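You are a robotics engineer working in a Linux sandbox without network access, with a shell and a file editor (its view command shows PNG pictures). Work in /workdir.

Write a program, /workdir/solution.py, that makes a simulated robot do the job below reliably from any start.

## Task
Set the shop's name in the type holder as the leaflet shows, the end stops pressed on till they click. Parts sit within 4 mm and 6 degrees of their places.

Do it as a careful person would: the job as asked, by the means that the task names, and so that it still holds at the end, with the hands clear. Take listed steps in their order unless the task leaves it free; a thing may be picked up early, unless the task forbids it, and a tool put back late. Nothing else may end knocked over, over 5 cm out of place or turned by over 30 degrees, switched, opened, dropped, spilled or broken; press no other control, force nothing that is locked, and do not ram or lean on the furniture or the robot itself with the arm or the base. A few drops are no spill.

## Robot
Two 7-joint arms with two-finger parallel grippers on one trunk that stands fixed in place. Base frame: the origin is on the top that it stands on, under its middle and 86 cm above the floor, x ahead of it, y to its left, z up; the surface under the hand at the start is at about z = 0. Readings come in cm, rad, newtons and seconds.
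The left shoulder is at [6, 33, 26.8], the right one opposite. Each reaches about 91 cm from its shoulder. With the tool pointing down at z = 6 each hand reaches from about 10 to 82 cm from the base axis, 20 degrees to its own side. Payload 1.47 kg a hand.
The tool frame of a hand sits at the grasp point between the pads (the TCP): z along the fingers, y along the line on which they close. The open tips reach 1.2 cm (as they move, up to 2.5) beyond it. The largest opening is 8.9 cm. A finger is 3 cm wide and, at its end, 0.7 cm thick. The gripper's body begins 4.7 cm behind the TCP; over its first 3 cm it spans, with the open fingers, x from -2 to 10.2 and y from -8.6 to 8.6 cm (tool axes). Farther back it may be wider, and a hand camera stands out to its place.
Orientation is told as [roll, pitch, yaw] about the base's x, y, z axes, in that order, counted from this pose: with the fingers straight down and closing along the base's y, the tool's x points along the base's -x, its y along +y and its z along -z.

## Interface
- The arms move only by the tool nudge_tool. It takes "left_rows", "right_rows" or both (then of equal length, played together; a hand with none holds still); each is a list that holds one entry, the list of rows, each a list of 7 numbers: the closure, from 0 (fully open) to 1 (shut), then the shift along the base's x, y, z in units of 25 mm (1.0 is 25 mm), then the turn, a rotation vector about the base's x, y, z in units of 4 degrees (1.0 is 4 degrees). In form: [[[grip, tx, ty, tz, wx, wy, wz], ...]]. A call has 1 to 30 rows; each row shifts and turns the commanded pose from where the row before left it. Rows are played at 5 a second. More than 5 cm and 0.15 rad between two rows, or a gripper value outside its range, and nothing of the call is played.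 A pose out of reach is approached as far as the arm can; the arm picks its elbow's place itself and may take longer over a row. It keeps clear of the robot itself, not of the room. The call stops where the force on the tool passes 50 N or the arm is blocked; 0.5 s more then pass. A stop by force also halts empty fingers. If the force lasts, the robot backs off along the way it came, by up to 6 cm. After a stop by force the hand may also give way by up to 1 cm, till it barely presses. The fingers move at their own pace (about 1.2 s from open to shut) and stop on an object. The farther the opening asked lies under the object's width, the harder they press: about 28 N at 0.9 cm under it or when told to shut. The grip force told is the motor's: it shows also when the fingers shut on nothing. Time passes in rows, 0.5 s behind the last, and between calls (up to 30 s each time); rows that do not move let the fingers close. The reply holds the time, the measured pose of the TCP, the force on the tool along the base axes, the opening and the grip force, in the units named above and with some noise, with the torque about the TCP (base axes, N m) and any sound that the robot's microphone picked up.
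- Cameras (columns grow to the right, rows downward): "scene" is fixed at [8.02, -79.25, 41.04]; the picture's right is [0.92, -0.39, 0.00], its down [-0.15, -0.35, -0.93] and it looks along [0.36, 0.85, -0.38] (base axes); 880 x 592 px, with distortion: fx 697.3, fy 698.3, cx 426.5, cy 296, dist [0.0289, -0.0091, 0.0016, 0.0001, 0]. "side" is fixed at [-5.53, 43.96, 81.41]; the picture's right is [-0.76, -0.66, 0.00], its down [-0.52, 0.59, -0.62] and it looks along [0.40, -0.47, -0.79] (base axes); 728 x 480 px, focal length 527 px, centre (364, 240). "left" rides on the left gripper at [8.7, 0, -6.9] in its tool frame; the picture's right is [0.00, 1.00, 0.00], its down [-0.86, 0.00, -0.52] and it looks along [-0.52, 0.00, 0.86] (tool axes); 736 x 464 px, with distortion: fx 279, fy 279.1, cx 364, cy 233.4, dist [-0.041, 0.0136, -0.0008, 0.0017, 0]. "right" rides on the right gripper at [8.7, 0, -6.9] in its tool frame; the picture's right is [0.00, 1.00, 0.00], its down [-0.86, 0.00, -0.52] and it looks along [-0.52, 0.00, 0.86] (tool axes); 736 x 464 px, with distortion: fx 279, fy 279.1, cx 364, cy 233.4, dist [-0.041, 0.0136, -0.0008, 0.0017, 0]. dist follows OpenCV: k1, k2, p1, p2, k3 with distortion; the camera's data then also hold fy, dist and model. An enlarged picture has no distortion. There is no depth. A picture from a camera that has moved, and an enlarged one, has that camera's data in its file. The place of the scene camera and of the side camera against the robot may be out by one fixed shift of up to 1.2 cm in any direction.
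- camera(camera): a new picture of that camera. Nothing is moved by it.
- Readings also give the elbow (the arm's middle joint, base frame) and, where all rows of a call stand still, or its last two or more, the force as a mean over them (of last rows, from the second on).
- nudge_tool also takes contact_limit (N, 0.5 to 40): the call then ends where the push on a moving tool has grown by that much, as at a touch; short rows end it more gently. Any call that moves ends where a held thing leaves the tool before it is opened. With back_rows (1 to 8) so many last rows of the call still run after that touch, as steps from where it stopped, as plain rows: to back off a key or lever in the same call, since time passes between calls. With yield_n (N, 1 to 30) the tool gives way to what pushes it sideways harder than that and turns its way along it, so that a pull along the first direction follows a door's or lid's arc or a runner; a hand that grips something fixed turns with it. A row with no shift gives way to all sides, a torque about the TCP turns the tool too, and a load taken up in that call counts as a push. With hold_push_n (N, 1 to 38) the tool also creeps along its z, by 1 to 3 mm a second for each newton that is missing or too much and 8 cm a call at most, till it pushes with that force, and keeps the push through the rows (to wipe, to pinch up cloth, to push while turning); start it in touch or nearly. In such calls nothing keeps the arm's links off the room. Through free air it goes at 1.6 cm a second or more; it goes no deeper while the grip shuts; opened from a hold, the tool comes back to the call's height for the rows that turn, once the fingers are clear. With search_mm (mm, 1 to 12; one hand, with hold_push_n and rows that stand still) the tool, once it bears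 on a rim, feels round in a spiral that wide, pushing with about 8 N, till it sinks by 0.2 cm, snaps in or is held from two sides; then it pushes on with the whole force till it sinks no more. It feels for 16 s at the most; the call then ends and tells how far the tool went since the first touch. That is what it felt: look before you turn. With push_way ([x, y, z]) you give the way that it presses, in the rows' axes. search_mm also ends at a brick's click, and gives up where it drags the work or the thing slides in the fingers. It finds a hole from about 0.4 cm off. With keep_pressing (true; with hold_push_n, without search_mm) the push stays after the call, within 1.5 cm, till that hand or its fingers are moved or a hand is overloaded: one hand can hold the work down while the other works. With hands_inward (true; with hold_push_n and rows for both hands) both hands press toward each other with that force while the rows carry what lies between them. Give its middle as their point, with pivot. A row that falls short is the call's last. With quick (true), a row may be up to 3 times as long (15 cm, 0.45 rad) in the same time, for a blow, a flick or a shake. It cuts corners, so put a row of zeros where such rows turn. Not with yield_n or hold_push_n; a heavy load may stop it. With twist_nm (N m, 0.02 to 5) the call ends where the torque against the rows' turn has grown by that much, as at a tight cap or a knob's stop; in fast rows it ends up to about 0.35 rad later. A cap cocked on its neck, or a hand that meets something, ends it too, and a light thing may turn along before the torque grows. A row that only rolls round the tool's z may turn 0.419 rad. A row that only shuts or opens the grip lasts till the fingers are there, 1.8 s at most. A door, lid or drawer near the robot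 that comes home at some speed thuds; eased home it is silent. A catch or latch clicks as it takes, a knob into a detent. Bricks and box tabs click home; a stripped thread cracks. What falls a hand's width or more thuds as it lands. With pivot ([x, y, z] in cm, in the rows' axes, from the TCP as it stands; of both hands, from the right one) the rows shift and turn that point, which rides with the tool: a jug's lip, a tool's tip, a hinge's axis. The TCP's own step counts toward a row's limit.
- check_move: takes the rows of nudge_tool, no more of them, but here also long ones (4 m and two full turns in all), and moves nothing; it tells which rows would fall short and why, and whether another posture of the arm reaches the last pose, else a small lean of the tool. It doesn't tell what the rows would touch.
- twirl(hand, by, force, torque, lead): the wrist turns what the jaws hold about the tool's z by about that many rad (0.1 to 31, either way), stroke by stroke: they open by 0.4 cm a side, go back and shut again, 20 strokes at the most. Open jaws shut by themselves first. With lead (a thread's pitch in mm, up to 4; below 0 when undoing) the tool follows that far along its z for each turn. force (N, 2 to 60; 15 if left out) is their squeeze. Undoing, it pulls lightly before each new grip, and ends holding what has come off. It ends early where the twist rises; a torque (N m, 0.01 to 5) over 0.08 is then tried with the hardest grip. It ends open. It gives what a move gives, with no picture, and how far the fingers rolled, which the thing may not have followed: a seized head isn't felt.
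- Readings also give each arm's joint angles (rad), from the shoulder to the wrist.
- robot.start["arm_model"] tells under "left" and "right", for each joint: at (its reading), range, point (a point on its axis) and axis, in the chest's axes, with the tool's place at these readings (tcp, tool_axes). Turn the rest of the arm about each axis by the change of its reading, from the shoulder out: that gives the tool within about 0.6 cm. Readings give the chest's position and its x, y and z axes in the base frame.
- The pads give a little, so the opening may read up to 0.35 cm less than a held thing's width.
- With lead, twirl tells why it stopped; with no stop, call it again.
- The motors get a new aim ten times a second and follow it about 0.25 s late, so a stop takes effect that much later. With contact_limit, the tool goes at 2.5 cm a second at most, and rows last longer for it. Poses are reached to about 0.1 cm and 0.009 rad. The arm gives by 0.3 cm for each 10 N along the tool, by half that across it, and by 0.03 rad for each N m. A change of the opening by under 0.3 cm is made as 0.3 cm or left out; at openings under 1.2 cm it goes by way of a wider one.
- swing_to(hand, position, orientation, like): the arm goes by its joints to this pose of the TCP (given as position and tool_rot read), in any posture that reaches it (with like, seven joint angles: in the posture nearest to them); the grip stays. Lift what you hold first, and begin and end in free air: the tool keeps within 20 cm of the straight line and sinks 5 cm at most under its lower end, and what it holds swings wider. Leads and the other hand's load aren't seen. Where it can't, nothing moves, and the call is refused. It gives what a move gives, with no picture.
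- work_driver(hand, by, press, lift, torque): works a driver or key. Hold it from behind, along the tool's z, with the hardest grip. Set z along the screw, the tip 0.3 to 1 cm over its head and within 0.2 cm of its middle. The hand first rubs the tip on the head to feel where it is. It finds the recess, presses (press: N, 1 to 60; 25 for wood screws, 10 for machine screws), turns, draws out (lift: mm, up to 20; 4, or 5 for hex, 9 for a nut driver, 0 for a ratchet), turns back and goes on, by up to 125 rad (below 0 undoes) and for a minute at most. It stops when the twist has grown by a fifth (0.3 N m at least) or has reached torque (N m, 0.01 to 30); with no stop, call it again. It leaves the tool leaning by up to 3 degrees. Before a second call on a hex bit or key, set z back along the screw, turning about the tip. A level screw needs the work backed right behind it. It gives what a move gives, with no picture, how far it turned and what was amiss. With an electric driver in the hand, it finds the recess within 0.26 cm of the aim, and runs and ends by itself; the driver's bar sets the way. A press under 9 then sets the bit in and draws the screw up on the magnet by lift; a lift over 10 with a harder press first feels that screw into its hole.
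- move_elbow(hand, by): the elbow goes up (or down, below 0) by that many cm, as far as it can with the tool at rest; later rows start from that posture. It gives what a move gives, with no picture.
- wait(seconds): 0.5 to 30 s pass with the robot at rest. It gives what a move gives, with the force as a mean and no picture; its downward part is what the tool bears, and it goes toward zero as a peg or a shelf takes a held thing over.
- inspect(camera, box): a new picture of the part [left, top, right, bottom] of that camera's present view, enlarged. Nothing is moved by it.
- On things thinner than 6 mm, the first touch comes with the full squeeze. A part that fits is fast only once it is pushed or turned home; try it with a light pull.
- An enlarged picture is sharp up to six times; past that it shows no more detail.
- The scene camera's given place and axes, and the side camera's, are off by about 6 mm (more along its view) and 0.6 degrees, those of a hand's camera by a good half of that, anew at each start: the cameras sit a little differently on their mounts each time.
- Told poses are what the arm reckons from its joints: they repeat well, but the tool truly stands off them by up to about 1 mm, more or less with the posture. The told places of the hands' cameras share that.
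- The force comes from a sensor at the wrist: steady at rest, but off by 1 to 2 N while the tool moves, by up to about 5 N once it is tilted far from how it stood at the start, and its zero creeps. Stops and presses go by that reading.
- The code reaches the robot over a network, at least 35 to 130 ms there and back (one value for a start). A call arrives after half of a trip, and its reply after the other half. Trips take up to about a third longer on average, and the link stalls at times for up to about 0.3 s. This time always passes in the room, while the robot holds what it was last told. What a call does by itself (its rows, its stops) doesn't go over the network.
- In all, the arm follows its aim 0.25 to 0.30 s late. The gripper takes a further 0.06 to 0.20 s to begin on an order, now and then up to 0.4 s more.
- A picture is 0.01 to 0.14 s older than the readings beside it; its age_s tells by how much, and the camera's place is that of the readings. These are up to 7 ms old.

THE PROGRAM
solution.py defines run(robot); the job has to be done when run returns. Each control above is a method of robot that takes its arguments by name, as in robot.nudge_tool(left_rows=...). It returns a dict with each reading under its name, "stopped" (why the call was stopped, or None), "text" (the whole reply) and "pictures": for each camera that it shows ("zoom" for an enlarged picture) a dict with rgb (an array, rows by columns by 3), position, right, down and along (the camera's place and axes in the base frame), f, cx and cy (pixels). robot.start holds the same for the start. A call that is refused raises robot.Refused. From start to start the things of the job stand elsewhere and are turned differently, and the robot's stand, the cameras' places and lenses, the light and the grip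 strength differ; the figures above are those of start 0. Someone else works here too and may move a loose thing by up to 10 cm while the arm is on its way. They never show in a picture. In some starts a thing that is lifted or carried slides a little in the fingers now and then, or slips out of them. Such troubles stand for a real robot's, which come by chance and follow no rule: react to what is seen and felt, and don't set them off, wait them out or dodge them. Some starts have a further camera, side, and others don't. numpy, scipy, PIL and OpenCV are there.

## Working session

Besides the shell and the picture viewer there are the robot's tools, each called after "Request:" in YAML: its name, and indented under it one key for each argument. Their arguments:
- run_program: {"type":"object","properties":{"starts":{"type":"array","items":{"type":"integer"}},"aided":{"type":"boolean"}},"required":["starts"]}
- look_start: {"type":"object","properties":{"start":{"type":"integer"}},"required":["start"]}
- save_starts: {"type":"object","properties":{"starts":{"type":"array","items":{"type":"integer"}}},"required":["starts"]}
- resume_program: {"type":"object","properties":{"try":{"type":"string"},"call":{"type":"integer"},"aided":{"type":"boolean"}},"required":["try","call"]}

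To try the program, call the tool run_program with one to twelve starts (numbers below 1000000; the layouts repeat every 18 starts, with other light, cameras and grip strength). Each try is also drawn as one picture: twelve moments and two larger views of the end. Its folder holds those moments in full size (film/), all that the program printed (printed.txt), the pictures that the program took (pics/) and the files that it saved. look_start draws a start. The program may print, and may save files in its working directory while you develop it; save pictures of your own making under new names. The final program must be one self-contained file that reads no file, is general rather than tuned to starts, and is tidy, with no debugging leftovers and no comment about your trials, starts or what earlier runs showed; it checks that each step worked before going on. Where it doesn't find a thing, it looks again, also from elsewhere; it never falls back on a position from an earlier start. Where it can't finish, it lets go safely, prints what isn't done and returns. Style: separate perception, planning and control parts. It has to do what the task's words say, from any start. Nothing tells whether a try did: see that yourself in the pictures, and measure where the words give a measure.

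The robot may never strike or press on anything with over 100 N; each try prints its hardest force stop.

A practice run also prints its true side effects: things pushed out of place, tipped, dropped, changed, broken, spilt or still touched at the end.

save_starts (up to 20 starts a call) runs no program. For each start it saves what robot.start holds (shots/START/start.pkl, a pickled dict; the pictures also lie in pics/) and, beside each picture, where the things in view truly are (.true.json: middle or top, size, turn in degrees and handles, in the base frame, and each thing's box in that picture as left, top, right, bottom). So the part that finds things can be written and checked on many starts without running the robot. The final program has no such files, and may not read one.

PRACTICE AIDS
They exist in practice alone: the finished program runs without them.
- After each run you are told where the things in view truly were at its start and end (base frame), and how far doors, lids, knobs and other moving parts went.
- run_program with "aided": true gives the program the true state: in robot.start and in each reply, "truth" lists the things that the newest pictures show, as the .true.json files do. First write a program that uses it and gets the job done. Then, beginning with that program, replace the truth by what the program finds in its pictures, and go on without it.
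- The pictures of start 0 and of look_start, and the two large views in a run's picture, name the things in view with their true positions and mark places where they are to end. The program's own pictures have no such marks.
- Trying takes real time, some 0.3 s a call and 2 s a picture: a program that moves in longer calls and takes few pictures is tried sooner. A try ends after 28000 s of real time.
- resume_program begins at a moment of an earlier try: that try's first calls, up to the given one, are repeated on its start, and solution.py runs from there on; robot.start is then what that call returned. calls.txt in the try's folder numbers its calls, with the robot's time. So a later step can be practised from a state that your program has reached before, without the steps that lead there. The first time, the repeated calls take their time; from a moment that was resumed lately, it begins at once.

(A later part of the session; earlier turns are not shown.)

```bash
cd /workdir && cat src/k_moves.py src/m_rig.py src/n_travel.py
```

```text
# --------------------------------------------------------------------------
# Planning: grasps and moves
# --------------------------------------------------------------------------

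HOVER = 5.5
MOST_DROP = 0.45
RELEASE_ROOM = 0.6
SET_DOWN_LEAN = 0.3


@dataclasses.dataclass
class Grasp:
    """A way to hold a piece: the tool's pose in the piece's frame, the axis that it closes along, its first opening."""

    pose: Pose
    axis: int
    opening: float
    cost: float


@dataclasses.dataclass
class Move:
    """One carry of a piece, to a slot or, without one, to a bare spot; the postures hover over both ends."""

    hand: str
    piece: Piece
    grasp: Grasp
    target: Pose
    slot: Slot
    pick_posture: np.ndarray
    put_posture: np.ndarray


def grip_width(name, axis):
    return 2 * body_half(name)[axis] + (RELIEF if axis == 2 and name != STOP else 0.0)


def way_out(tool):
    """The steepest way up that stays between the fingers."""
    return unit(EZ - tool.rot[:, 1] * tool.rot[2, 1])


def hand_gaps(space, pose, rots, places, opening, inward):
    """Clearance of the whole hand at tool poses that are given in the frame of a piece at this pose."""
    rots, places = pose.rot @ rots, pose.out(places)
    return np.minimum(space.finger_gaps(rots, places, opening, inward, 0.6), space.body_gaps(rots, places) - 0.5)


def shortfall(gaps, wanted, least):
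    """A cost that grows as gaps shrink under what is wanted, and bars those under the least."""
    return 3 * np.maximum(wanted - gaps, 0) + 20 * np.maximum(least + 0.1 - gaps, 0) + 20 * (gaps < least)


class GraspSearch:
    """Finds, for each way in which the fingers can point, where they best sit on a piece.

    ends are the poses that the piece takes, each with a function that rates tool poses in its frame.
    """

    FACE = np.array(list(itertools.product(np.linspace(-0.95, 0.95, 20), repeat=2)))
    STEPS = np.array(list(itertools.product((0, -1, 1), repeat=2)), float)
    GRID = np.array(list(itertools.product(np.linspace(-1.5, 1.5, 7), np.linspace(-0.8, 0.8, 5))))

    def __init__(self, name, axis, ends):
        self.name, self.axis, self.ends = name, axis, ends
        closing, *plane = np.roll(np.eye(3), -axis, axis=0)
        self.face = self.FACE @ (plane * body_half(name))
        self.face_area = 4 * np.prod(plane @ body_half(name))
        self.middle = closing * (grip_width(name, axis) / 2 - body_half(name)[axis])
        ways = [math.cos(angle) * plane[0] + math.sin(angle) * plane[1] for angle in np.arange(48) * math.pi / 24]
        rots = np.array([np.column_stack([np.cross(y, z), y, z]) for z in ways for y in (closing, -closing)])
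        self.rots = rots[np.all([rots[:, :, 2] @ pose.rot[2] < -0.33 for pose, _ in ends], axis=0)]

    def _places(self, rots, seats):
        """Seats tell how far beside and beyond the piece's middle the fingertips are."""
        tip = finger_tip(grip_width(self.name, self.axis))
        return self.middle + rots[:, :, 0] * seats[:, :1] + rots[:, :, 2] * (seats[:, 1:] - tip)

    def _costs(self, seats):
        rots, flat = np.repeat(self.rots, seats.shape[1], 0), seats.reshape(-1, 2)
        beside = FINGER_HALF_WIDTH - 0.15 - np.abs(rots[:, :, 0] @ self.face.T - flat[:, :1])
        behind = flat[:, 1:] - 0.1 - rots[:, :, 2] @ self.face.T
        area = self.face_area * np.clip(np.minimum(beside, behind) / 0.1 + 0.5, 0, 1).mean(1)
        costs = 2.4 * np.maximum(1 / (area + 0.01) - 0.4, 0) + 20 * (area < 0.4) + 0.15 * np.abs(flat[:, 0])
        hopeful = area > 0.25
        for _, rate in self.ends:
            costs[hopeful] += rate(rots[hopeful], self._places(rots, flat)[hopeful])
        return (costs + 100 * ~hopeful).reshape(seats.shape[:2])

    def grasps(self, opening):
        if not len(self.rots):
            return []
        seats, rows = np.zeros((len(self.rots), 2)), np.arange(len(self.rots))
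        for steps in (self.GRID, 0.25 * self.STEPS, 0.12 * self.STEPS, 0.06 * self.STEPS, 0.04 * self.STEPS):
            costs = self._costs(seats[:, None] + steps)
            seats = seats + steps[costs.argmin(1)]
        return [Grasp(Pose(rot, place), self.axis, opening, cost)
                for rot, place, cost in zip(self.rots, self._places(self.rots, seats), costs.min(1)[rows]) if cost < 20]


class Planner:
    """Plans the moves of one piece for one hand, with the other hand at rest."""

    def __init__(self, hand, space, near, bench, piece):
        self.hand, self.space, self.near, self.bench, self.piece = hand, space, near, bench, piece

    def insertion(self, slot):
        """The best move straight into a slot, and by how much it is worse than one from a free place."""
        name, target = self.piece.name, slot.pose(self.bench.holder)
        end = (target, functools.partial(self._rate_slot, target))
        ideal = min((grasp.cost for grasp in GraspSearch(name, 1, [end]).grasps(0.0)), default=0.0)
        options = []
        for flip in (0.0, math.pi) if name in SAME_UPSIDE_DOWN else (0.0,):
            turned = target @ Pose(yaw(flip))
            end = (turned, functools.partial(self._rate_slot, turned))
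            options += [(grasp, turned) for grasp in self._grasps(self.piece.pose, end, (1,))]
        best = (None, math.inf)
        for grasp, turned in sorted(options, key=lambda option: option[0].cost):
            if grasp.cost - ideal > best[1]:
                break
            pick = self.hover_posture(self.piece.pose @ grasp.pose, grasp.opening, self.near)
            put = pick and self.hover_posture(turned @ grasp.pose, BODY_DEPTH + RELEASE_ROOM, pick[0])
            if put and (excess := grasp.cost - ideal + 0.15 * (pick[1] + put[1])) < best[1]:
                best = (Move(self.hand, self.piece, grasp, turned, slot, pick[0], put[0]), excess)
        return best

    def staging(self, pose, turns_left):
        """A move to a bare spot that stands the piece up, or from which so many more moves will."""
        upright = [np.eye(3)]
        others = [turn(way * math.pi / 2) for way in (EX, -EX, EY, -EY)] + [turn(EX * math.pi)]
        for rot in sorted(others, key=lambda rot: -rot[2] @ pose.rot[2]) if turns_left else upright:
            if abs(rot[2] @ pose.rot[2]) < 0.5:
                rot = rot @ turn(SET_DOWN_LEAN * unit(np.cross(pose.rot[2], rot[2])))
            rest = Pose(rot, EZ * rest_height(self.piece.name, rot))
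            for grasp in self._grasps(pose, (rest, functools.partial(self._rate_bare, rest)), range(3))[:14]:
                pick = self.hover_posture(pose @ grasp.pose, grasp.opening, self.near)
                for target, put in itertools.islice(self.puts(rest, grasp.pose, pick[0]), 3) if pick else ():
                    if not turns_left or self.staging(fallen_flat(self.piece.name, target), turns_left - 1):
                        return Move(self.hand, self.piece, grasp, target, None, pick[0], put)
        return None

    def puts(self, rest, grasp, near):
        """Poses on bare spots at which this grasp can set the piece down, each with its hover posture."""
        tool, start = rest @ grasp, self.space.arm.tool(near)
        options = []
        for spot, cost in self._bare_spots(start.pos):
            for angle in np.arange(12) * math.pi / 6:
                frame = flat_pose(*spot, angle)
                options.append((cost + 0.6 * np.linalg.norm(start.step_to(frame @ tool)[3:]), frame))
        frames = [frame for _, frame in sorted(options, key=lambda option: option[0])]
        if not frames:
            return
        rots, places = np.array([f.rot @ tool.rot for f in frames]), np.array([f.out(tool.pos) for f in frames])
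        raised = hand_gaps(self.space, Pose(pos=EZ * 0.5), rots, places, 5.5, 1.6)
        found = []
        for frame in itertools.islice(itertools.compress(frames, raised > 0.45), 40):
            if put := self.hover_posture(frame @ tool, 4.0, near):
                found.append((put[1], len(found), frame @ rest, put[0]))
                if len(found) == 6:
                    break
        yield from ((target, posture) for _, _, target, posture in sorted(found))

    def hover_posture(self, tool, opening, near):
        """A posture over this tool pose from which the arm can go straight down to it, with its cost."""
        lift = way_out(tool) * HOVER
        if hand_gaps(self.space, Pose(), np.array([tool.rot] * 2), tool.pos + np.outer((0.5, 1), lift), opening, 0).min() < 0.05:
            return None
        for posture, cost in self.space.postures(tool, near, 3):
            halfway = self.space.follow(posture, tool.shifted(lift / 2))
            hover = None if halfway is None else self.space.follow(halfway, tool.shifted(lift))
            if hover is not None:
                return hover, cost
        return None

    def _bare_spots(self, start):
        """A few spots on the bench top with room all round, each with a cost."""
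        spots = self.bench.bare_spots
        room = Boxes(self.bench.boxes(self.piece)[1:]).distances(np.c_[spots, np.ones(len(spots))]).min(1)
        reach = np.linalg.norm(spots - self.space.arm.shoulder[:2], axis=1)
        costs = (0.8 * np.maximum(8 - room, 0) + 0.2 * np.maximum(np.abs(reach - 36) - 9, 0)
                 + 0.3 * np.maximum(20 - spots[:, 0], 0) + 0.05 * np.linalg.norm(spots - start[:2], axis=1))
        chosen = []
        for k in np.argsort(costs):
            if len(chosen) < 6 and room[k] > 3.5 and all(np.linalg.norm(spots[k] - spot) > 6 for spot, _ in chosen):
                chosen.append((spots[k], costs[k]))
        return chosen

    def _grasps(self, pose, end, axes):
        """Grasps that are clear both where the piece lies and at the other end, best first."""
        grasps = []
        for axis in axes:
            if max(abs(pose.rot[2, axis]), abs(end[0].rot[2, axis])) > 0.75:
                continue
            for room, penalty in ((1.2, 0.0), (0.65, 1.0)):
                width = grip_width(self.piece.name, axis)
                rate = functools.partial(self._rate_pick, pose, width, room)
                found = GraspSearch(self.piece.name, axis, [(pose, rate), end]).grasps(width + room)
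                for grasp in found:
                    grasp.cost += penalty + 1.5 * (axis == 2)
                grasps += found
                if any(grasp.cost < 2.0 for grasp in found):
                    break
        return sorted(grasps, key=lambda grasp: grasp.cost)

    def _rate_pick(self, pose, width, room, rots, places):
        gaps = hand_gaps(self.space, pose, rots, places, width + room, room / 2)
        costs = shortfall(gaps, 0.5, 0.1) + np.arccos(np.clip(-rots[:, :, 2] @ pose.rot[2], -1, 1)) ** 2
        for failed in self.piece.failed_picks:
            alike = np.abs(np.einsum("ij,nij->nj", failed.rot, pose.rot @ rots)).min(1) > 0.95
            costs += 3.0 * alike * np.maximum(1 - np.linalg.norm(pose.out(places) - failed.pos, axis=1), 0)
        return costs

    def _rate_slot(self, target, rots, places):
        def gaps(drop):
            return hand_gaps(self.space, target.shifted(EZ * drop), rots, places, BODY_DEPTH + RELEASE_ROOM, 0.5)

        lean = np.arccos(np.clip(-rots[:, 2, 2], -1, 1))
        seated = shortfall(gaps(0.0), 0.25, 0.05)
        if self.piece.name == STOP:
            return seated + 12 * lean ** 2 + 2 * np.abs(places[:, 0])
        return np.minimum(seated, shortfall(gaps(MOST_DROP), 0.25, 0.05) + 1.5) + 3 * lean ** 2

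    def _rate_bare(self, rest, rots, places):
        centres, halves = hand_boxes(3.0)
        corners = (centres[:, None] + halves[:, None] * CORNERS).reshape(-1, 3)
        ups, heights = np.einsum("j,njk->nk", rest.rot[2], rots), rest.out(places)[:, 2]
        balls = Space.HAND_BALLS
        gaps = heights + np.minimum((ups @ corners.T).min(1), (ups @ balls[:, :3].T - balls[:, 3]).min(1) - 0.5)
        return shortfall(gaps, 0.5, 0.15) + np.arccos(np.clip(-ups[:, 2], -1, 1)) ** 2


def best_move(planners, slot):
    """The next move for a piece: into its slot if a good grasp allows it, else to a bare spot."""
    piece, direct, excess = planners[0].piece, None, math.inf
    for planner in planners if piece.face_up and piece.name == slot.name else ():
        direct, excess = min((direct, excess), planner.insertion(slot), key=lambda option: option[1])
        if excess < 2.5:
            break
    if direct is not None and (excess < 3.2 or piece.moves > 1):
        return direct
    stagings = (planner.staging(piece.pose, turns) for turns in range(3) for planner in planners)
    return next(filter(None, stagings), direct)


def least_drop(space, tool):
    """How far above this pose the tool must stay for the fingers to keep clear; None if that is too far."""
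    drops = np.arange(0.0, MOST_DROP + 0.12, 0.05)
    gaps = space.finger_gaps(np.tile(tool.rot, (len(drops), 1, 1)), tool.pos + drops[:, None] * EZ,
                             BODY_DEPTH + RELEASE_ROOM, 0.5)
    return next((drop for drop, gap in zip(drops, gaps) if gap > min(0.08, gaps.max() - 0.01) > -0.05), None)


# --------------------------------------------------------------------------
# Control: the robot's controls in terms of poses
# --------------------------------------------------------------------------

class Setback(Exception):
    """A step didn't go as planned; the job looks again and carries on."""


class Rig:
    def __init__(self, robot):
        self.robot = robot
        self.state = robot.start
        chest = np.array(self.state["chest position"])
        self.arms = {hand: Arm(self.state["arm_model"][hand], chest) for hand in HANDS}
        self.aim = {hand: self.tool(hand) for hand in HANDS}
        self.closure = dict.fromkeys(HANDS, 0.0)
        self.mount_error = {hand: Pose() for hand in HANDS}
        self.wood = {hand: wood_tint(View(self.state["pictures"][hand])) for hand in HANDS}
        self.first_views = {hand: self._view(hand, self.state["pictures"][hand]) for hand in HANDS}
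        self.clicks = 0

    def tool(self, hand):
        rot = Rotation.from_euler("xyz", self.state[hand + "_tool_rot"]).as_matrix() @ TOOL_DOWN
        return Pose(rot, self.state[hand + "_position"])

    def joints(self, hand):
        return np.array(self.state[hand + "_joint angles"])

    def opening(self, hand):
        return self.state[hand + "_opening"]

    def holds(self, hand):
        return self.state[hand + "_gripper_force"] > 5.0 and self.opening(hand) > 0.8

    def stopped(self):
        return self.state["stopped"]

    def stands_in(self, hand, posture):
        arm = self.arms[hand]
        return np.linalg.norm(arm.tool(posture).pos - self.tool(hand).pos) < 1.0 and arm.alike(self.joints(hand), posture)

    def _call(self, control, **arguments):
        reply = getattr(self.robot, control)(**arguments)
        self.state = {**self.state, **reply}
        self.clicks += any(sound in str(reply.get("heard")) for sound in ("snap", "click"))
        return reply

    def swing(self, hand, posture):
        """A straight joint move; tells whether the robot took it on."""
        tool = self.arms[hand].tool(posture)
        angles = Rotation.from_matrix(tool.rot @ TOOL_DOWN).as_euler("xyz")
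        try:
            self._call("swing_to", hand=hand, position=tool.pos.tolist(), orientation=angles.tolist(),
                       like=posture.tolist())
        except self.robot.Refused:
            return False
        self.aim[hand] = self.tool(hand) if self.stopped() else tool
        return True

    def rows(self, hand, goal, stride):
        step = self.aim[hand].step_to(goal)
        count = min(30, int(max(np.linalg.norm(step[:3]) / stride, np.linalg.norm(step[3:]) / 0.1)) + 1)
        return [[self.closure[hand], *(step[:3] / 2.5 / count), *(np.degrees(step[3:]) / 4 / count)]] * count

    def play(self, hand, rows, goal=None, **options):
        """Plays rows that lead to the goal; returns why they were stopped, if they were."""
        stopped = self._call("nudge_tool", **{hand + "_rows": [np.array(rows, float).tolist()]}, **options)["stopped"]
        reached = goal is not None and not stopped and np.linalg.norm(self.tool(hand).pos - goal.pos) < 0.3
        self.aim[hand] = goal if reached else self.tool(hand)
        return stopped

    def move(self, hand, goal, stride=1.5, **options):
        return self.play(hand, self.rows(hand, goal, stride), goal, **options)

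    def shift(self, hand, step, stride=1.5, **options):
        return self.move(hand, self.aim[hand].shifted(step), stride, **options)

    def press(self, hand, force, **options):
        """Presses straight down with this force."""
        still = [[self.closure[hand], 0, 0, 0, 0, 0, 0]] * 6
        return self.play(hand, still, hold_push_n=force, push_way=[0, 0, -1], **options)

    def grip(self, hand, opening):
        closure = float(np.clip(1 - opening / FULL_OPENING, 0, 1))
        if closure != self.closure[hand]:
            self.closure[hand] = closure
            self.play(hand, [[closure, 0, 0, 0, 0, 0, 0]] * 2, self.aim[hand])

    def _view(self, hand, picture):
        """A hand camera's picture, with the parts of the robot that may hide things in it."""
        centres, halves = hand_boxes(self.opening(hand))
        fingers = Boxes([(self.tool(hand) @ Pose(pos=centre), half + 0.12) for centre, half in zip(centres[2:], halves[2:])])
        links = [spheres(MAST_CAPSULES)]
        for owner, arm in self.arms.items():
            balls = np.c_[arm.ball_centres(self.joints(owner))[0], arm.balls[:, 3] + 0.5]
            links.append(balls[arm.ball_links < (6 if owner == hand else 8)])
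        links.append(np.c_[self.tool(OTHER[hand]).out([(0, y, -2) for y in (-4, 0, 4)]), np.full(3, 5.0)])
        return View(picture, self.mount_error[hand], self.wood[hand], fingers, np.vstack(links))

    def picture(self, hand):
        return self._view(hand, self._call("camera", camera=hand)["pictures"][hand])

    def enlarged(self, hand, box):
        reply = self._call("inspect", camera=hand, box=[int(round(v)) for v in box])
        return self._view(hand, reply["pictures"]["zoom"])

    def close_up(self, hand, point, radius):
        """An enlarged picture of the ball round this point."""
        lens = self.first_views[hand]
        local = (self.tool(hand) @ CAMERA_MOUNT @ self.mount_error[hand]).into(point)
        size = np.array([lens.width, lens.height], float)
        half = size / 2 * np.clip(2 * radius * lens.focal[0] / local[2] / lens.height, 1 / 6, 1)
        middle = np.clip(lens.pixels(local), half, size - half)
        return self.enlarged(hand, [*(middle - half), *(middle + half)])


class Travel:
    """Moves an arm through the free space, with the other one at rest."""

    # Routes keep above a piece's height everywhere, for a piece may lie where none was seen.
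    LOW_AIR = (Pose(pos=(30, 0, 0)), (150, 150, 2.4))

    def __init__(self, rig, bench):
        self.rig, self.bench = rig, bench
        self.rest = {}

    def space(self, hand, without=None):
        other = OTHER[hand]
        return Space(self.rig.arms[hand], self.bench.boxes(without), self.rig.arms[other],
                     self.rest.get(other, self.rig.joints(other)))

    def go(self, hand, posture, piece=None, held=None):
        """Swings to a posture; held is the pose of the carried piece in the tool. Tells whether it got there."""
        other = OTHER[hand]
        if other in self.rest and not self.rig.stands_in(other, self.rest[other]):
            self.park(other)
        return self._follow_route(hand, posture, piece, held)

    def reach(self, hand, tool):
        options = self.space(hand).postures(tool, self.rig.joints(hand), 3)
        return any(self.go(hand, posture) for posture, _ in options)

    def park(self, hand):
        """Brings an arm to its rest, out to its own side."""
        rig = self.rig
        for _ in range(4):
            if hand in self.rest:
                options = [self.rest[hand]]
            else:
                tool = Pose(upright_tool(math.pi), (33, 52 * SIDE[hand], 24))
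                options = [posture for posture, _ in self.space(hand).postures(tool, rig.joints(hand), 3)]
            for posture in options:
                if self._follow_route(hand, posture):
                    self.rest[hand] = posture
                    return
            rig.shift(hand, 4 * EZ + 2 * EY * SIDE[hand], contact_limit=8)
        raise Setback(f"the {hand} arm found no way to its rest")

    def _follow_route(self, hand, posture, piece=None, held=None):
        rig, other = self.rig, OTHER[hand]
        space = Space(rig.arms[hand], [*self.bench.boxes(piece), self.LOW_AIR], rig.arms[other], rig.joints(other))
        for attempt in range(4):
            if space.gaps(rig.joints(hand)[None], rig.opening(hand))[0] < (space.ROUTE_GAP if attempt else 0.3):
                self._make_room(hand)
            path = space.route(rig.joints(hand), posture, rig.opening(hand), piece and (held, piece.half + RELIEF), attempt)
            if path and all(self._swing(hand, leg, piece) for leg in path):
                return True
        return False

    def _swing(self, hand, posture, piece, splits=3):
        """One leg of a route. A leg that is refused is split, and its shortest parts go by rows."""
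        rig, stalled = self.rig, False
        if not rig.swing(hand, posture):
            if splits:
                halves = ((rig.joints(hand) + posture) / 2, posture)
                return all(self._swing(hand, half, piece, splits - 1) for half in halves)
            tool = rig.arms[hand].tool(posture)
            rig.move(hand, tool, 0.5, contact_limit=8)
            stalled = np.linalg.norm(rig.tool(hand).pos - tool.pos) > 0.3
        if piece is not None and not rig.holds(hand):
            raise Setback(f"the {piece.name} slipped out on the way")
        if rig.stopped():
            self.bench.in_doubt = True
            raise Setback(f"the {hand} arm met something")
        return not stalled and rig.stands_in(hand, posture)

    def _make_room(self, hand):
        """Draws a hand that stands cramped up and away from the nearer of the arms' feet."""
        place = self.rig.tool(hand).pos
        away = min(((place - foot) * (1, 1, 0) for foot in self.bench.feet), key=np.linalg.norm)
        self.rig.shift(hand, 2.5 * EZ + 2.0 * unit(away) * (place[0] < 35), contact_limit=6)
```

```bash
cd /workdir && cat src/p_scout.py src/g_bench.py
```

```text
# --------------------------------------------------------------------------
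# Control: looking
# --------------------------------------------------------------------------

class Scout:
    """Takes the pictures and keeps the bench up to date."""

    # Camera places (x, y) for the left hand, each with the side of the hand that the camera is on.
    STATIONS = (((25, 46), math.pi / 2), ((36, 28), 0.0), ((25, 5), -math.pi / 2), ((19, 17), math.pi))
    GOOD_FIT = 0.55
    CLOSE_FIT = 0.68
    SURE_SPOT = 1.35

    def __init__(self, rig, bench, travel):
        self.rig, self.bench, self.travel = rig, bench, travel
        self.calibrated = set()
        self.surveys = 0
        self.holder_missed = False

    def calibrate(self, hand):
        """Finds how the hand's camera sits, from pictures of the fingers over a plain background."""
        rig, best = self.rig, (0.0, Pose())
        for x, y in ((38, 44), (40, 30), (28, 50), (40, 14), (24, 10)):
            if not self.travel.reach(hand, Pose(upright_tool(math.pi, -0.3), (x, y * SIDE[hand], 13))):
                continue
            views, openings = [], []
            for opening, box in ((3.0, (272, 250, 456, 366)), (FULL_OPENING, (131, 255, 315, 371)),
                                 (FULL_OPENING, (413, 255, 597, 371))):
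                rig.grip(hand, opening)
                views.append(rig.enlarged(hand, box))
                openings.append(rig.opening(hand))
            error, share = fit_mount_error(views, openings)
            best = max(best, (share, error), key=lambda item: item[0])
            if share > 0.95:
                break
        rig.mount_error[hand] = best[1]
        self.calibrated.add(hand)

    def survey(self, afresh=False):
        """Looks over the whole bench, then reads whatever is not where it was known to be, or all afresh."""
        bench, views = self.bench, self._overview()
        bench.leaflet = bench.leaflet or find_leaflet(views)
        plan = self._plan(views)
        bench.trays = max(find_trays(plan), bench.trays, key=len)
        bench.bare_spots = find_bare_spots(plan)
        rough, spots = find_holder(plan), find_spots(plan)
        if rough is not None and (bench.holder is None or self.holder_missed):
            if bench.holder is None:
                self._note_spots([spot for spot in spots if spot[2] > self.SURE_SPOT])
            self._locate_holder(rough)
            spots = find_spots(self._plan(views)) if bench.placed() else spots
        if bench.holder is None:
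            raise Setback("the type holder wasn't found")
        shown = self._note_spots([spot for spot in spots if spot[2] > self.SURE_SPOT])
        for piece in sorted(bench.loose(), key=lambda piece: piece.pose.pos[1]):
            if afresh or piece.name is None or piece not in shown:
                self.read(piece)
        for spot in spots:
            if spot[2] <= self.SURE_SPOT and len(bench.pieces) < PIECE_COUNT:
                for piece in self._note_spots([spot]):
                    if piece.name is None:
                        self.read(piece)
        bench.in_doubt = False

    def _overview(self):
        """Pictures from high up all round; each survey takes them from slightly other places."""
        views, veer = [], (0.0, 0.5, -0.5)[self.surveys % 3]
        self.surveys += 1
        for hand in HANDS:
            self.rig.grip(hand, FULL_OPENING)
            for (x, y), azimuth in self.STATIONS:
                rot = upright_tool(SIDE[hand] * (azimuth + veer), -0.15)
                eye = np.array([x + 4 * abs(veer), SIDE[hand] * (y + 6 * veer), 33])
                if self.travel.reach(hand, Pose(rot, eye - rot @ CAMERA_MOUNT.pos)):
                    views.append(self.rig.picture(hand))
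        if not views:
            raise Setback("no view of the bench was reached")
        return views

    def _plan(self, views):
        return Plan(views, (0, 54), (-62, 62), Boxes(self.bench.backdrop()), self.bench.line_boxes())

    def _note_spots(self, spots):
        """The pieces that these spots show; a new one is added for each spot that none explains."""
        bench, shown = self.bench, []
        for place, dark, _ in spots:
            known = [piece for piece in bench.loose()
                     if piece.dark == dark and np.linalg.norm(piece.pose.pos[:2] - place[:2]) < 1.5]
            if not known:
                known = [Piece(np.r_[place[:2], bench.level(place) + 1.1], dark)]
                bench.pieces += known
            shown += known
        return shown

    def _locate_holder(self, rough):
        """Fits the holder from both long sides and tells them apart by the label."""
        bench, views, known = self.bench, [], self.bench.holder
        bench.holder = rough
        try:
            for attempt, azimuth in enumerate(heading(rough) + np.array([0.5, -0.5, 0.3, -0.7, 0.7, -0.3]) * math.pi):
                view = self._look(rough.pos + 2.5 * EZ, azimuth, 0.6 + 0.1 * (attempt // 2), 27, 9.5, clear=3.0)
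                views += [view] if view else []
                if attempt % 2 and views:
                    holder, share = fit_holder(views, rough, 0.5, bench.blockers())
                    votes = label_votes(views, holder)
                    if share > 0.5 and abs(votes) > (0.25 if attempt < 5 else 0.08):
                        known = flat_pose(*holder.pos[:2], heading(holder) + math.pi * (votes < 0))
                        return
        finally:
            bench.put_holder(known)

    def _look(self, point, azimuth, slant, distance, radius, piece=None, clear=1.8, leeway=0.8):
        """A close-up of a point from about this direction, by the nearer hand if it can; else None."""
        for hand in sorted(HANDS, key=lambda hand: -SIDE[hand] * point[1]):
            options = viewpoints(self.travel.space(hand, piece), self.rig.joints(hand), point, azimuth, slant,
                                 distance, clear, leeway)
            for posture in itertools.islice(options, 3):
                self.rig.grip(hand, FULL_OPENING)
                if self.travel.go(hand, posture):
                    return self.rig.close_up(hand, point, radius)
        return None

    def _sight(self, view, piece, place, ignored=()):
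        return Sight(view, place, piece.dark, Boxes(self.bench.boxes(piece)[1:]), ignored)

    def read(self, piece):
        """Measures and names a piece from several sides; it is struck off if it isn't there."""
        bench, sights, reading, misses = self.bench, [], None, 0
        place, slant = piece.pose.pos, 0.85 if piece.dark else 0.72
        count, first = 4 if piece.dark else 3, math.pi + 0.7 * piece.readings
        piece.readings += 1
        for k in range(count + 3):
            azimuth, lean, leeway = first + 2 * math.pi * (k + 0.5 * (k >= count)) / count, slant, 0.8
            if reading is not None and not reading.sure and abs(reading.wanted[2]) < 0.6:
                wanted = reading.wanted
                azimuth, lean, leeway = math.atan2(wanted[1], wanted[0]) + 0.4 * (k % 3 - 1), 1.05, 0.5
            view = self._look(place, azimuth, lean, 22, 2.8, piece, leeway=leeway)
            sight = view and self._sight(view, piece, place, bench.line_boxes())
            if sight and sight.hull is not None:
                sights.append(sight)
                place = meeting_point(sights, place) if sights[1:] else view.on_level(sight.middle, place[2])[0]
            elif sight:
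                misses += 1
                if misses > len(sights) + 1:
                    break
            if k >= count - 1 and sights[1:] and (reading is None or sight is sights[-1]):
                reading = Reading(sights, place, piece.dark)
                if reading.sure and reading.share > 0.7:
                    break
        others = [other for other in bench.pieces if other is not piece and other.name is not None]
        if (reading is None or reading.share < self.GOOD_FIT
                or any(np.linalg.norm(other.pose.pos - reading.pose.pos) < 1.0 for other in others)):
            bench.strike_off(piece)
            return
        piece.name, piece.sure, piece.turned_by_touch = reading.name, reading.sure, False
        piece.pose = bench.settled(reading.name, reading.pose)
        piece.slot = bench.slot_under(piece)

    def refit(self, hand, piece, slack, freedoms, axes=np.eye(3)):
        """A piece's pose from one picture taken where the hand is, or None if it isn't about where it was.

        Each of the freedoms is tried; a later one has to fit clearly better.
        """
        sight = self._sight(self.rig.close_up(hand, piece.pose.pos, 2.4), piece, piece.pose.pos)
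        if sight.hull is None:
            return None
        fits = [track_piece(sight, piece.pose, piece.name, slack, freedom, axes) for freedom in freedoms]
        pose, share = fits[np.argmax([share - 0.25 * k for k, (_, share) in enumerate(fits)])]
        return pose if share > (self.GOOD_FIT if piece.failed_picks else self.CLOSE_FIT) else None

    def holder_from(self, hand, point):
        """The holder's pose as this hand sees it in its present posture."""
        bench = self.bench
        view = self.rig.close_up(hand, np.r_[point[:2], HOLDER_FLOOR], 7.0)
        holder, share = fit_holder([view], bench.holder, 0.2, bench.blockers())
        looked_up, self.holder_missed = self.holder_missed, share < 0.5
        if self.holder_missed and not looked_up:
            bench.in_doubt = True
            raise Setback("the type holder isn't where it was seen")
        return bench.holder if self.holder_missed else holder

    def sees_set(self, hand, piece, pose):
        """Whether a piece shows in its slot, from where the hand is or else from beside the holder."""
        sight = self._sight(self.rig.close_up(hand, pose.pos, 2.4), piece, pose.pos)
        return shows_piece(sight, pose, piece.name) or not self._unseen([piece], 2.8)

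    def check_line(self):
        """Looks at the finished line; a piece that doesn't show in it is read again."""
        for piece in self._unseen([piece for piece in self.bench.placed() if piece.name != STOP], 9.5):
            piece.slot = None
            self.read(piece)

    def _unseen(self, pieces, radius):
        """Those of these set pieces that show in their slots from neither long side of the holder."""
        middle = np.mean([piece.pose.pos for piece in pieces], axis=0) + 2.5 * EZ
        for side in (0.5, -0.5, 0.35, -0.65):
            view = pieces and self._look(middle, heading(self.bench.holder) + side * math.pi, 0.55, 22, radius, clear=1.0)
            if view:
                pieces = [piece for piece in pieces
                          if not shows_piece(self._sight(view, piece, piece.pose.pos), piece.pose, piece.name)]
        return pieces


# --------------------------------------------------------------------------
# What has been found on the bench
# --------------------------------------------------------------------------

@dataclasses.dataclass(eq=False)
class Slot:
    """A place in the holder: the piece that it takes and that piece's middle along the channel."""

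    name: str
    x: float

    def pose(self, holder):
        return holder @ Pose(pos=(self.x, 0.0, HOLDER_FLOOR + body_half(self.name)[2]))


def leaflet_slots():
    """The places in the order of the leaflet's steps; the line is set tight against the first stop."""
    slots, edge = [Slot(STOP, PIN_X), Slot(STOP, -PIN_X)], PIN_X - WIDTHS[STOP] / 2
    for name in LINE:
        slots.append(Slot(name, edge - WIDTHS[name] / 2))
        edge -= WIDTHS[name]
    return slots


class Piece:
    """A piece of type or an end stop. Until it has been read, it has no name and a generous box."""

    def __init__(self, spot, dark):
        self.dark = dark
        self.name = None
        self.pose = Pose(pos=spot)
        self.sure = self.turned_by_touch = False
        self.slot = None
        self.moves = self.readings = 0
        self.failed_picks = []

    @property
    def half(self):
        return np.full(3, 1.4) if self.name is None else body_half(self.name)

    @property
    def face_up(self):
        return self.pose.rot[2, 2] > 0.75

    def box(self):
        if self.name in (None, STOP) or self.slot is not None:
            return self.pose, self.half
        return self.pose @ Pose(pos=EZ * RELIEF / 2), self.half + EZ * RELIEF / 2


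def rest_height(name, rot):
    """The height of a piece's middle over the level on which it rests with these axes."""
    corners = CORNERS * body_half(name) + np.outer(CORNERS[:, 2] > 0, EZ) * (0 if name == STOP else RELIEF)
    return -(corners @ rot[2]).min()


def levelled(rot):
    """These axes, turned the shortest way till one of them stands upright."""
    axis = np.abs(rot[2]).argmax()
    up = rot[:, axis] * np.sign(rot[2, axis])
    sine = np.cross(up, EZ)
    return turn(sine / np.sinc(math.acos(min(up[2], 1.0)) / math.pi)) @ rot


def fallen_flat(name, pose):
    """Where a piece comes to rest that is let go leaning a little on the bench top."""
    rot = levelled(pose.rot)
    return Pose(rot, np.r_[pose.pos[:2], rest_height(name, rot)])


class Bench:
    def __init__(self, feet):
        self.feet = feet
        self.leaflet = None
        self.holder = None
        self.trays = []
        self.pieces = []
        self.bare_spots = np.zeros((0, 2))
        self.slots = leaflet_slots()
        self.in_doubt = True

    def backdrop(self):
        """Boxes (pose, half sizes) of the leaflet and of all that stands behind it."""
        boxes = [(Pose(pos=(90, 0, 0)), (26, 100, 24))]
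        if self.leaflet is not None:
            face = self.leaflet @ Pose(turn(EY * LEAFLET_LEAN))
            boxes.append((face @ Pose(pos=(5.0, 0, 15.0)), (6.0, LEAFLET_HALF_WIDTH + 2.0, 17.0)))
        return boxes

    def fixtures(self):
        """Boxes of all that is not a piece, the bench top first."""
        boxes = [(Pose(pos=(30, 0, -50)), (150, 150, 50)), *self.backdrop()]
        for foot in self.feet:
            boxes += [(flat_pose(*foot[:2], k * math.pi / 4), (FLANGE_RADIUS, 2.65, 1.2)) for k in range(4)]
        boxes += [(flat_pose(*tray.pos[:2], heading(tray)), (*(TRAY_HALF + 0.1), TRAY_TOP)) for tray in self.trays]
        if self.holder is not None:
            boxes.append((self.holder, (*(HOLDER_HALF + 0.1), HOLDER_FLOOR)))
            for side in (-1, 1):
                boxes.append((self.holder @ Pose(pos=(0, side * np.mean(RAIL_Y), 0)),
                              (HOLDER_HALF[0], np.ptp(RAIL_Y) / 2, RAIL_TOP)))
                boxes.append((self.holder @ Pose(pos=(side * PIN_X, 0, 0)), (0.3, 0.3, PIN_TOP)))
        else:
            boxes.append((Pose(pos=(30, 0, 0)), (30, 60, 4.5)))
        return boxes

    def boxes(self, without=None):
        return self.fixtures() + [piece.box() for piece in self.pieces if piece is not without]

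    def blockers(self):
        """What may hide the holder's outline."""
        return Boxes(self.backdrop() + [piece.box() for piece in self.pieces])

    def loose(self):
        return [piece for piece in self.pieces if piece.slot is None]

    def placed(self):
        return [piece for piece in self.pieces if piece.slot is not None]

    def line_boxes(self):
        """Boxes round the pieces that are set and round their mirror images in the steel."""
        return [(piece.pose.shifted(-0.9 * EZ), piece.half + (0.15, 0.15, 1.2)) for piece in self.placed()]

    def slot_under(self, piece):
        """The open slot in which a piece already sits, if there is one."""
        for slot in self.open_slots():
            offset = slot.pose(self.holder).inv() @ piece.pose
            way = abs(offset.rot[1, 1]) if piece.name in SAME_UPSIDE_DOWN else offset.rot[1, 1]
            if slot.name == piece.name != STOP and np.abs(offset.pos).max() < 0.3 and min(way, offset.rot[2, 2]) > 0.99:
                return slot
        return None

    def put_holder(self, pose):
        self.holder = pose
        for piece in self.placed():
            piece.pose = piece.slot.pose(pose)

    def strike_off(self, piece):
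        """Forgets a piece that isn't where it was thought to be; the bench then has to be looked over."""
        self.pieces.remove(piece)
        self.in_doubt = self.in_doubt or piece.name is not None

    def open_slots(self):
        return [slot for slot in self.slots if all(piece.slot is not slot for piece in self.pieces)]

    def room_after(self, slot):
        """How much of the channel is free beyond a slot, on the side away from the first stop."""
        ends = [piece.slot.x + piece.half[0] for piece in self.pieces if piece.slot and piece.slot.x < slot.x]
        return slot.x - WIDTHS[slot.name] / 2 - max(ends, default=-HOLDER_HALF[0])

    def level(self, point):
        """The height of the floor under a point."""
        if self.holder is not None and np.all(np.abs(self.holder.into(point)[:2]) < HOLDER_HALF):
            return HOLDER_FLOOR
        return TRAY_FLOOR if any(np.all(np.abs(tray.into(point)[:2]) < TRAY_HALF) for tray in self.trays) else 0.0

    def settled(self, name, pose):
        """A measured pose; where it lies flat, exactly so and on the level that bears it."""
        if np.abs(pose.rot[2]).max() < math.cos(0.05):
            return pose
        rot, floor = levelled(pose.rot), self.level(pose.pos)
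        bottom = pose.pos[2] - rest_height(name, rot)
        level = min((floor, TRAY_TOP, RAIL_TOP), key=lambda z: abs(z - bottom) + 0.15 * (z != floor))
        return Pose(rot, pose.pos + EZ * (level - bottom) * (abs(level - bottom) < 0.4))
```

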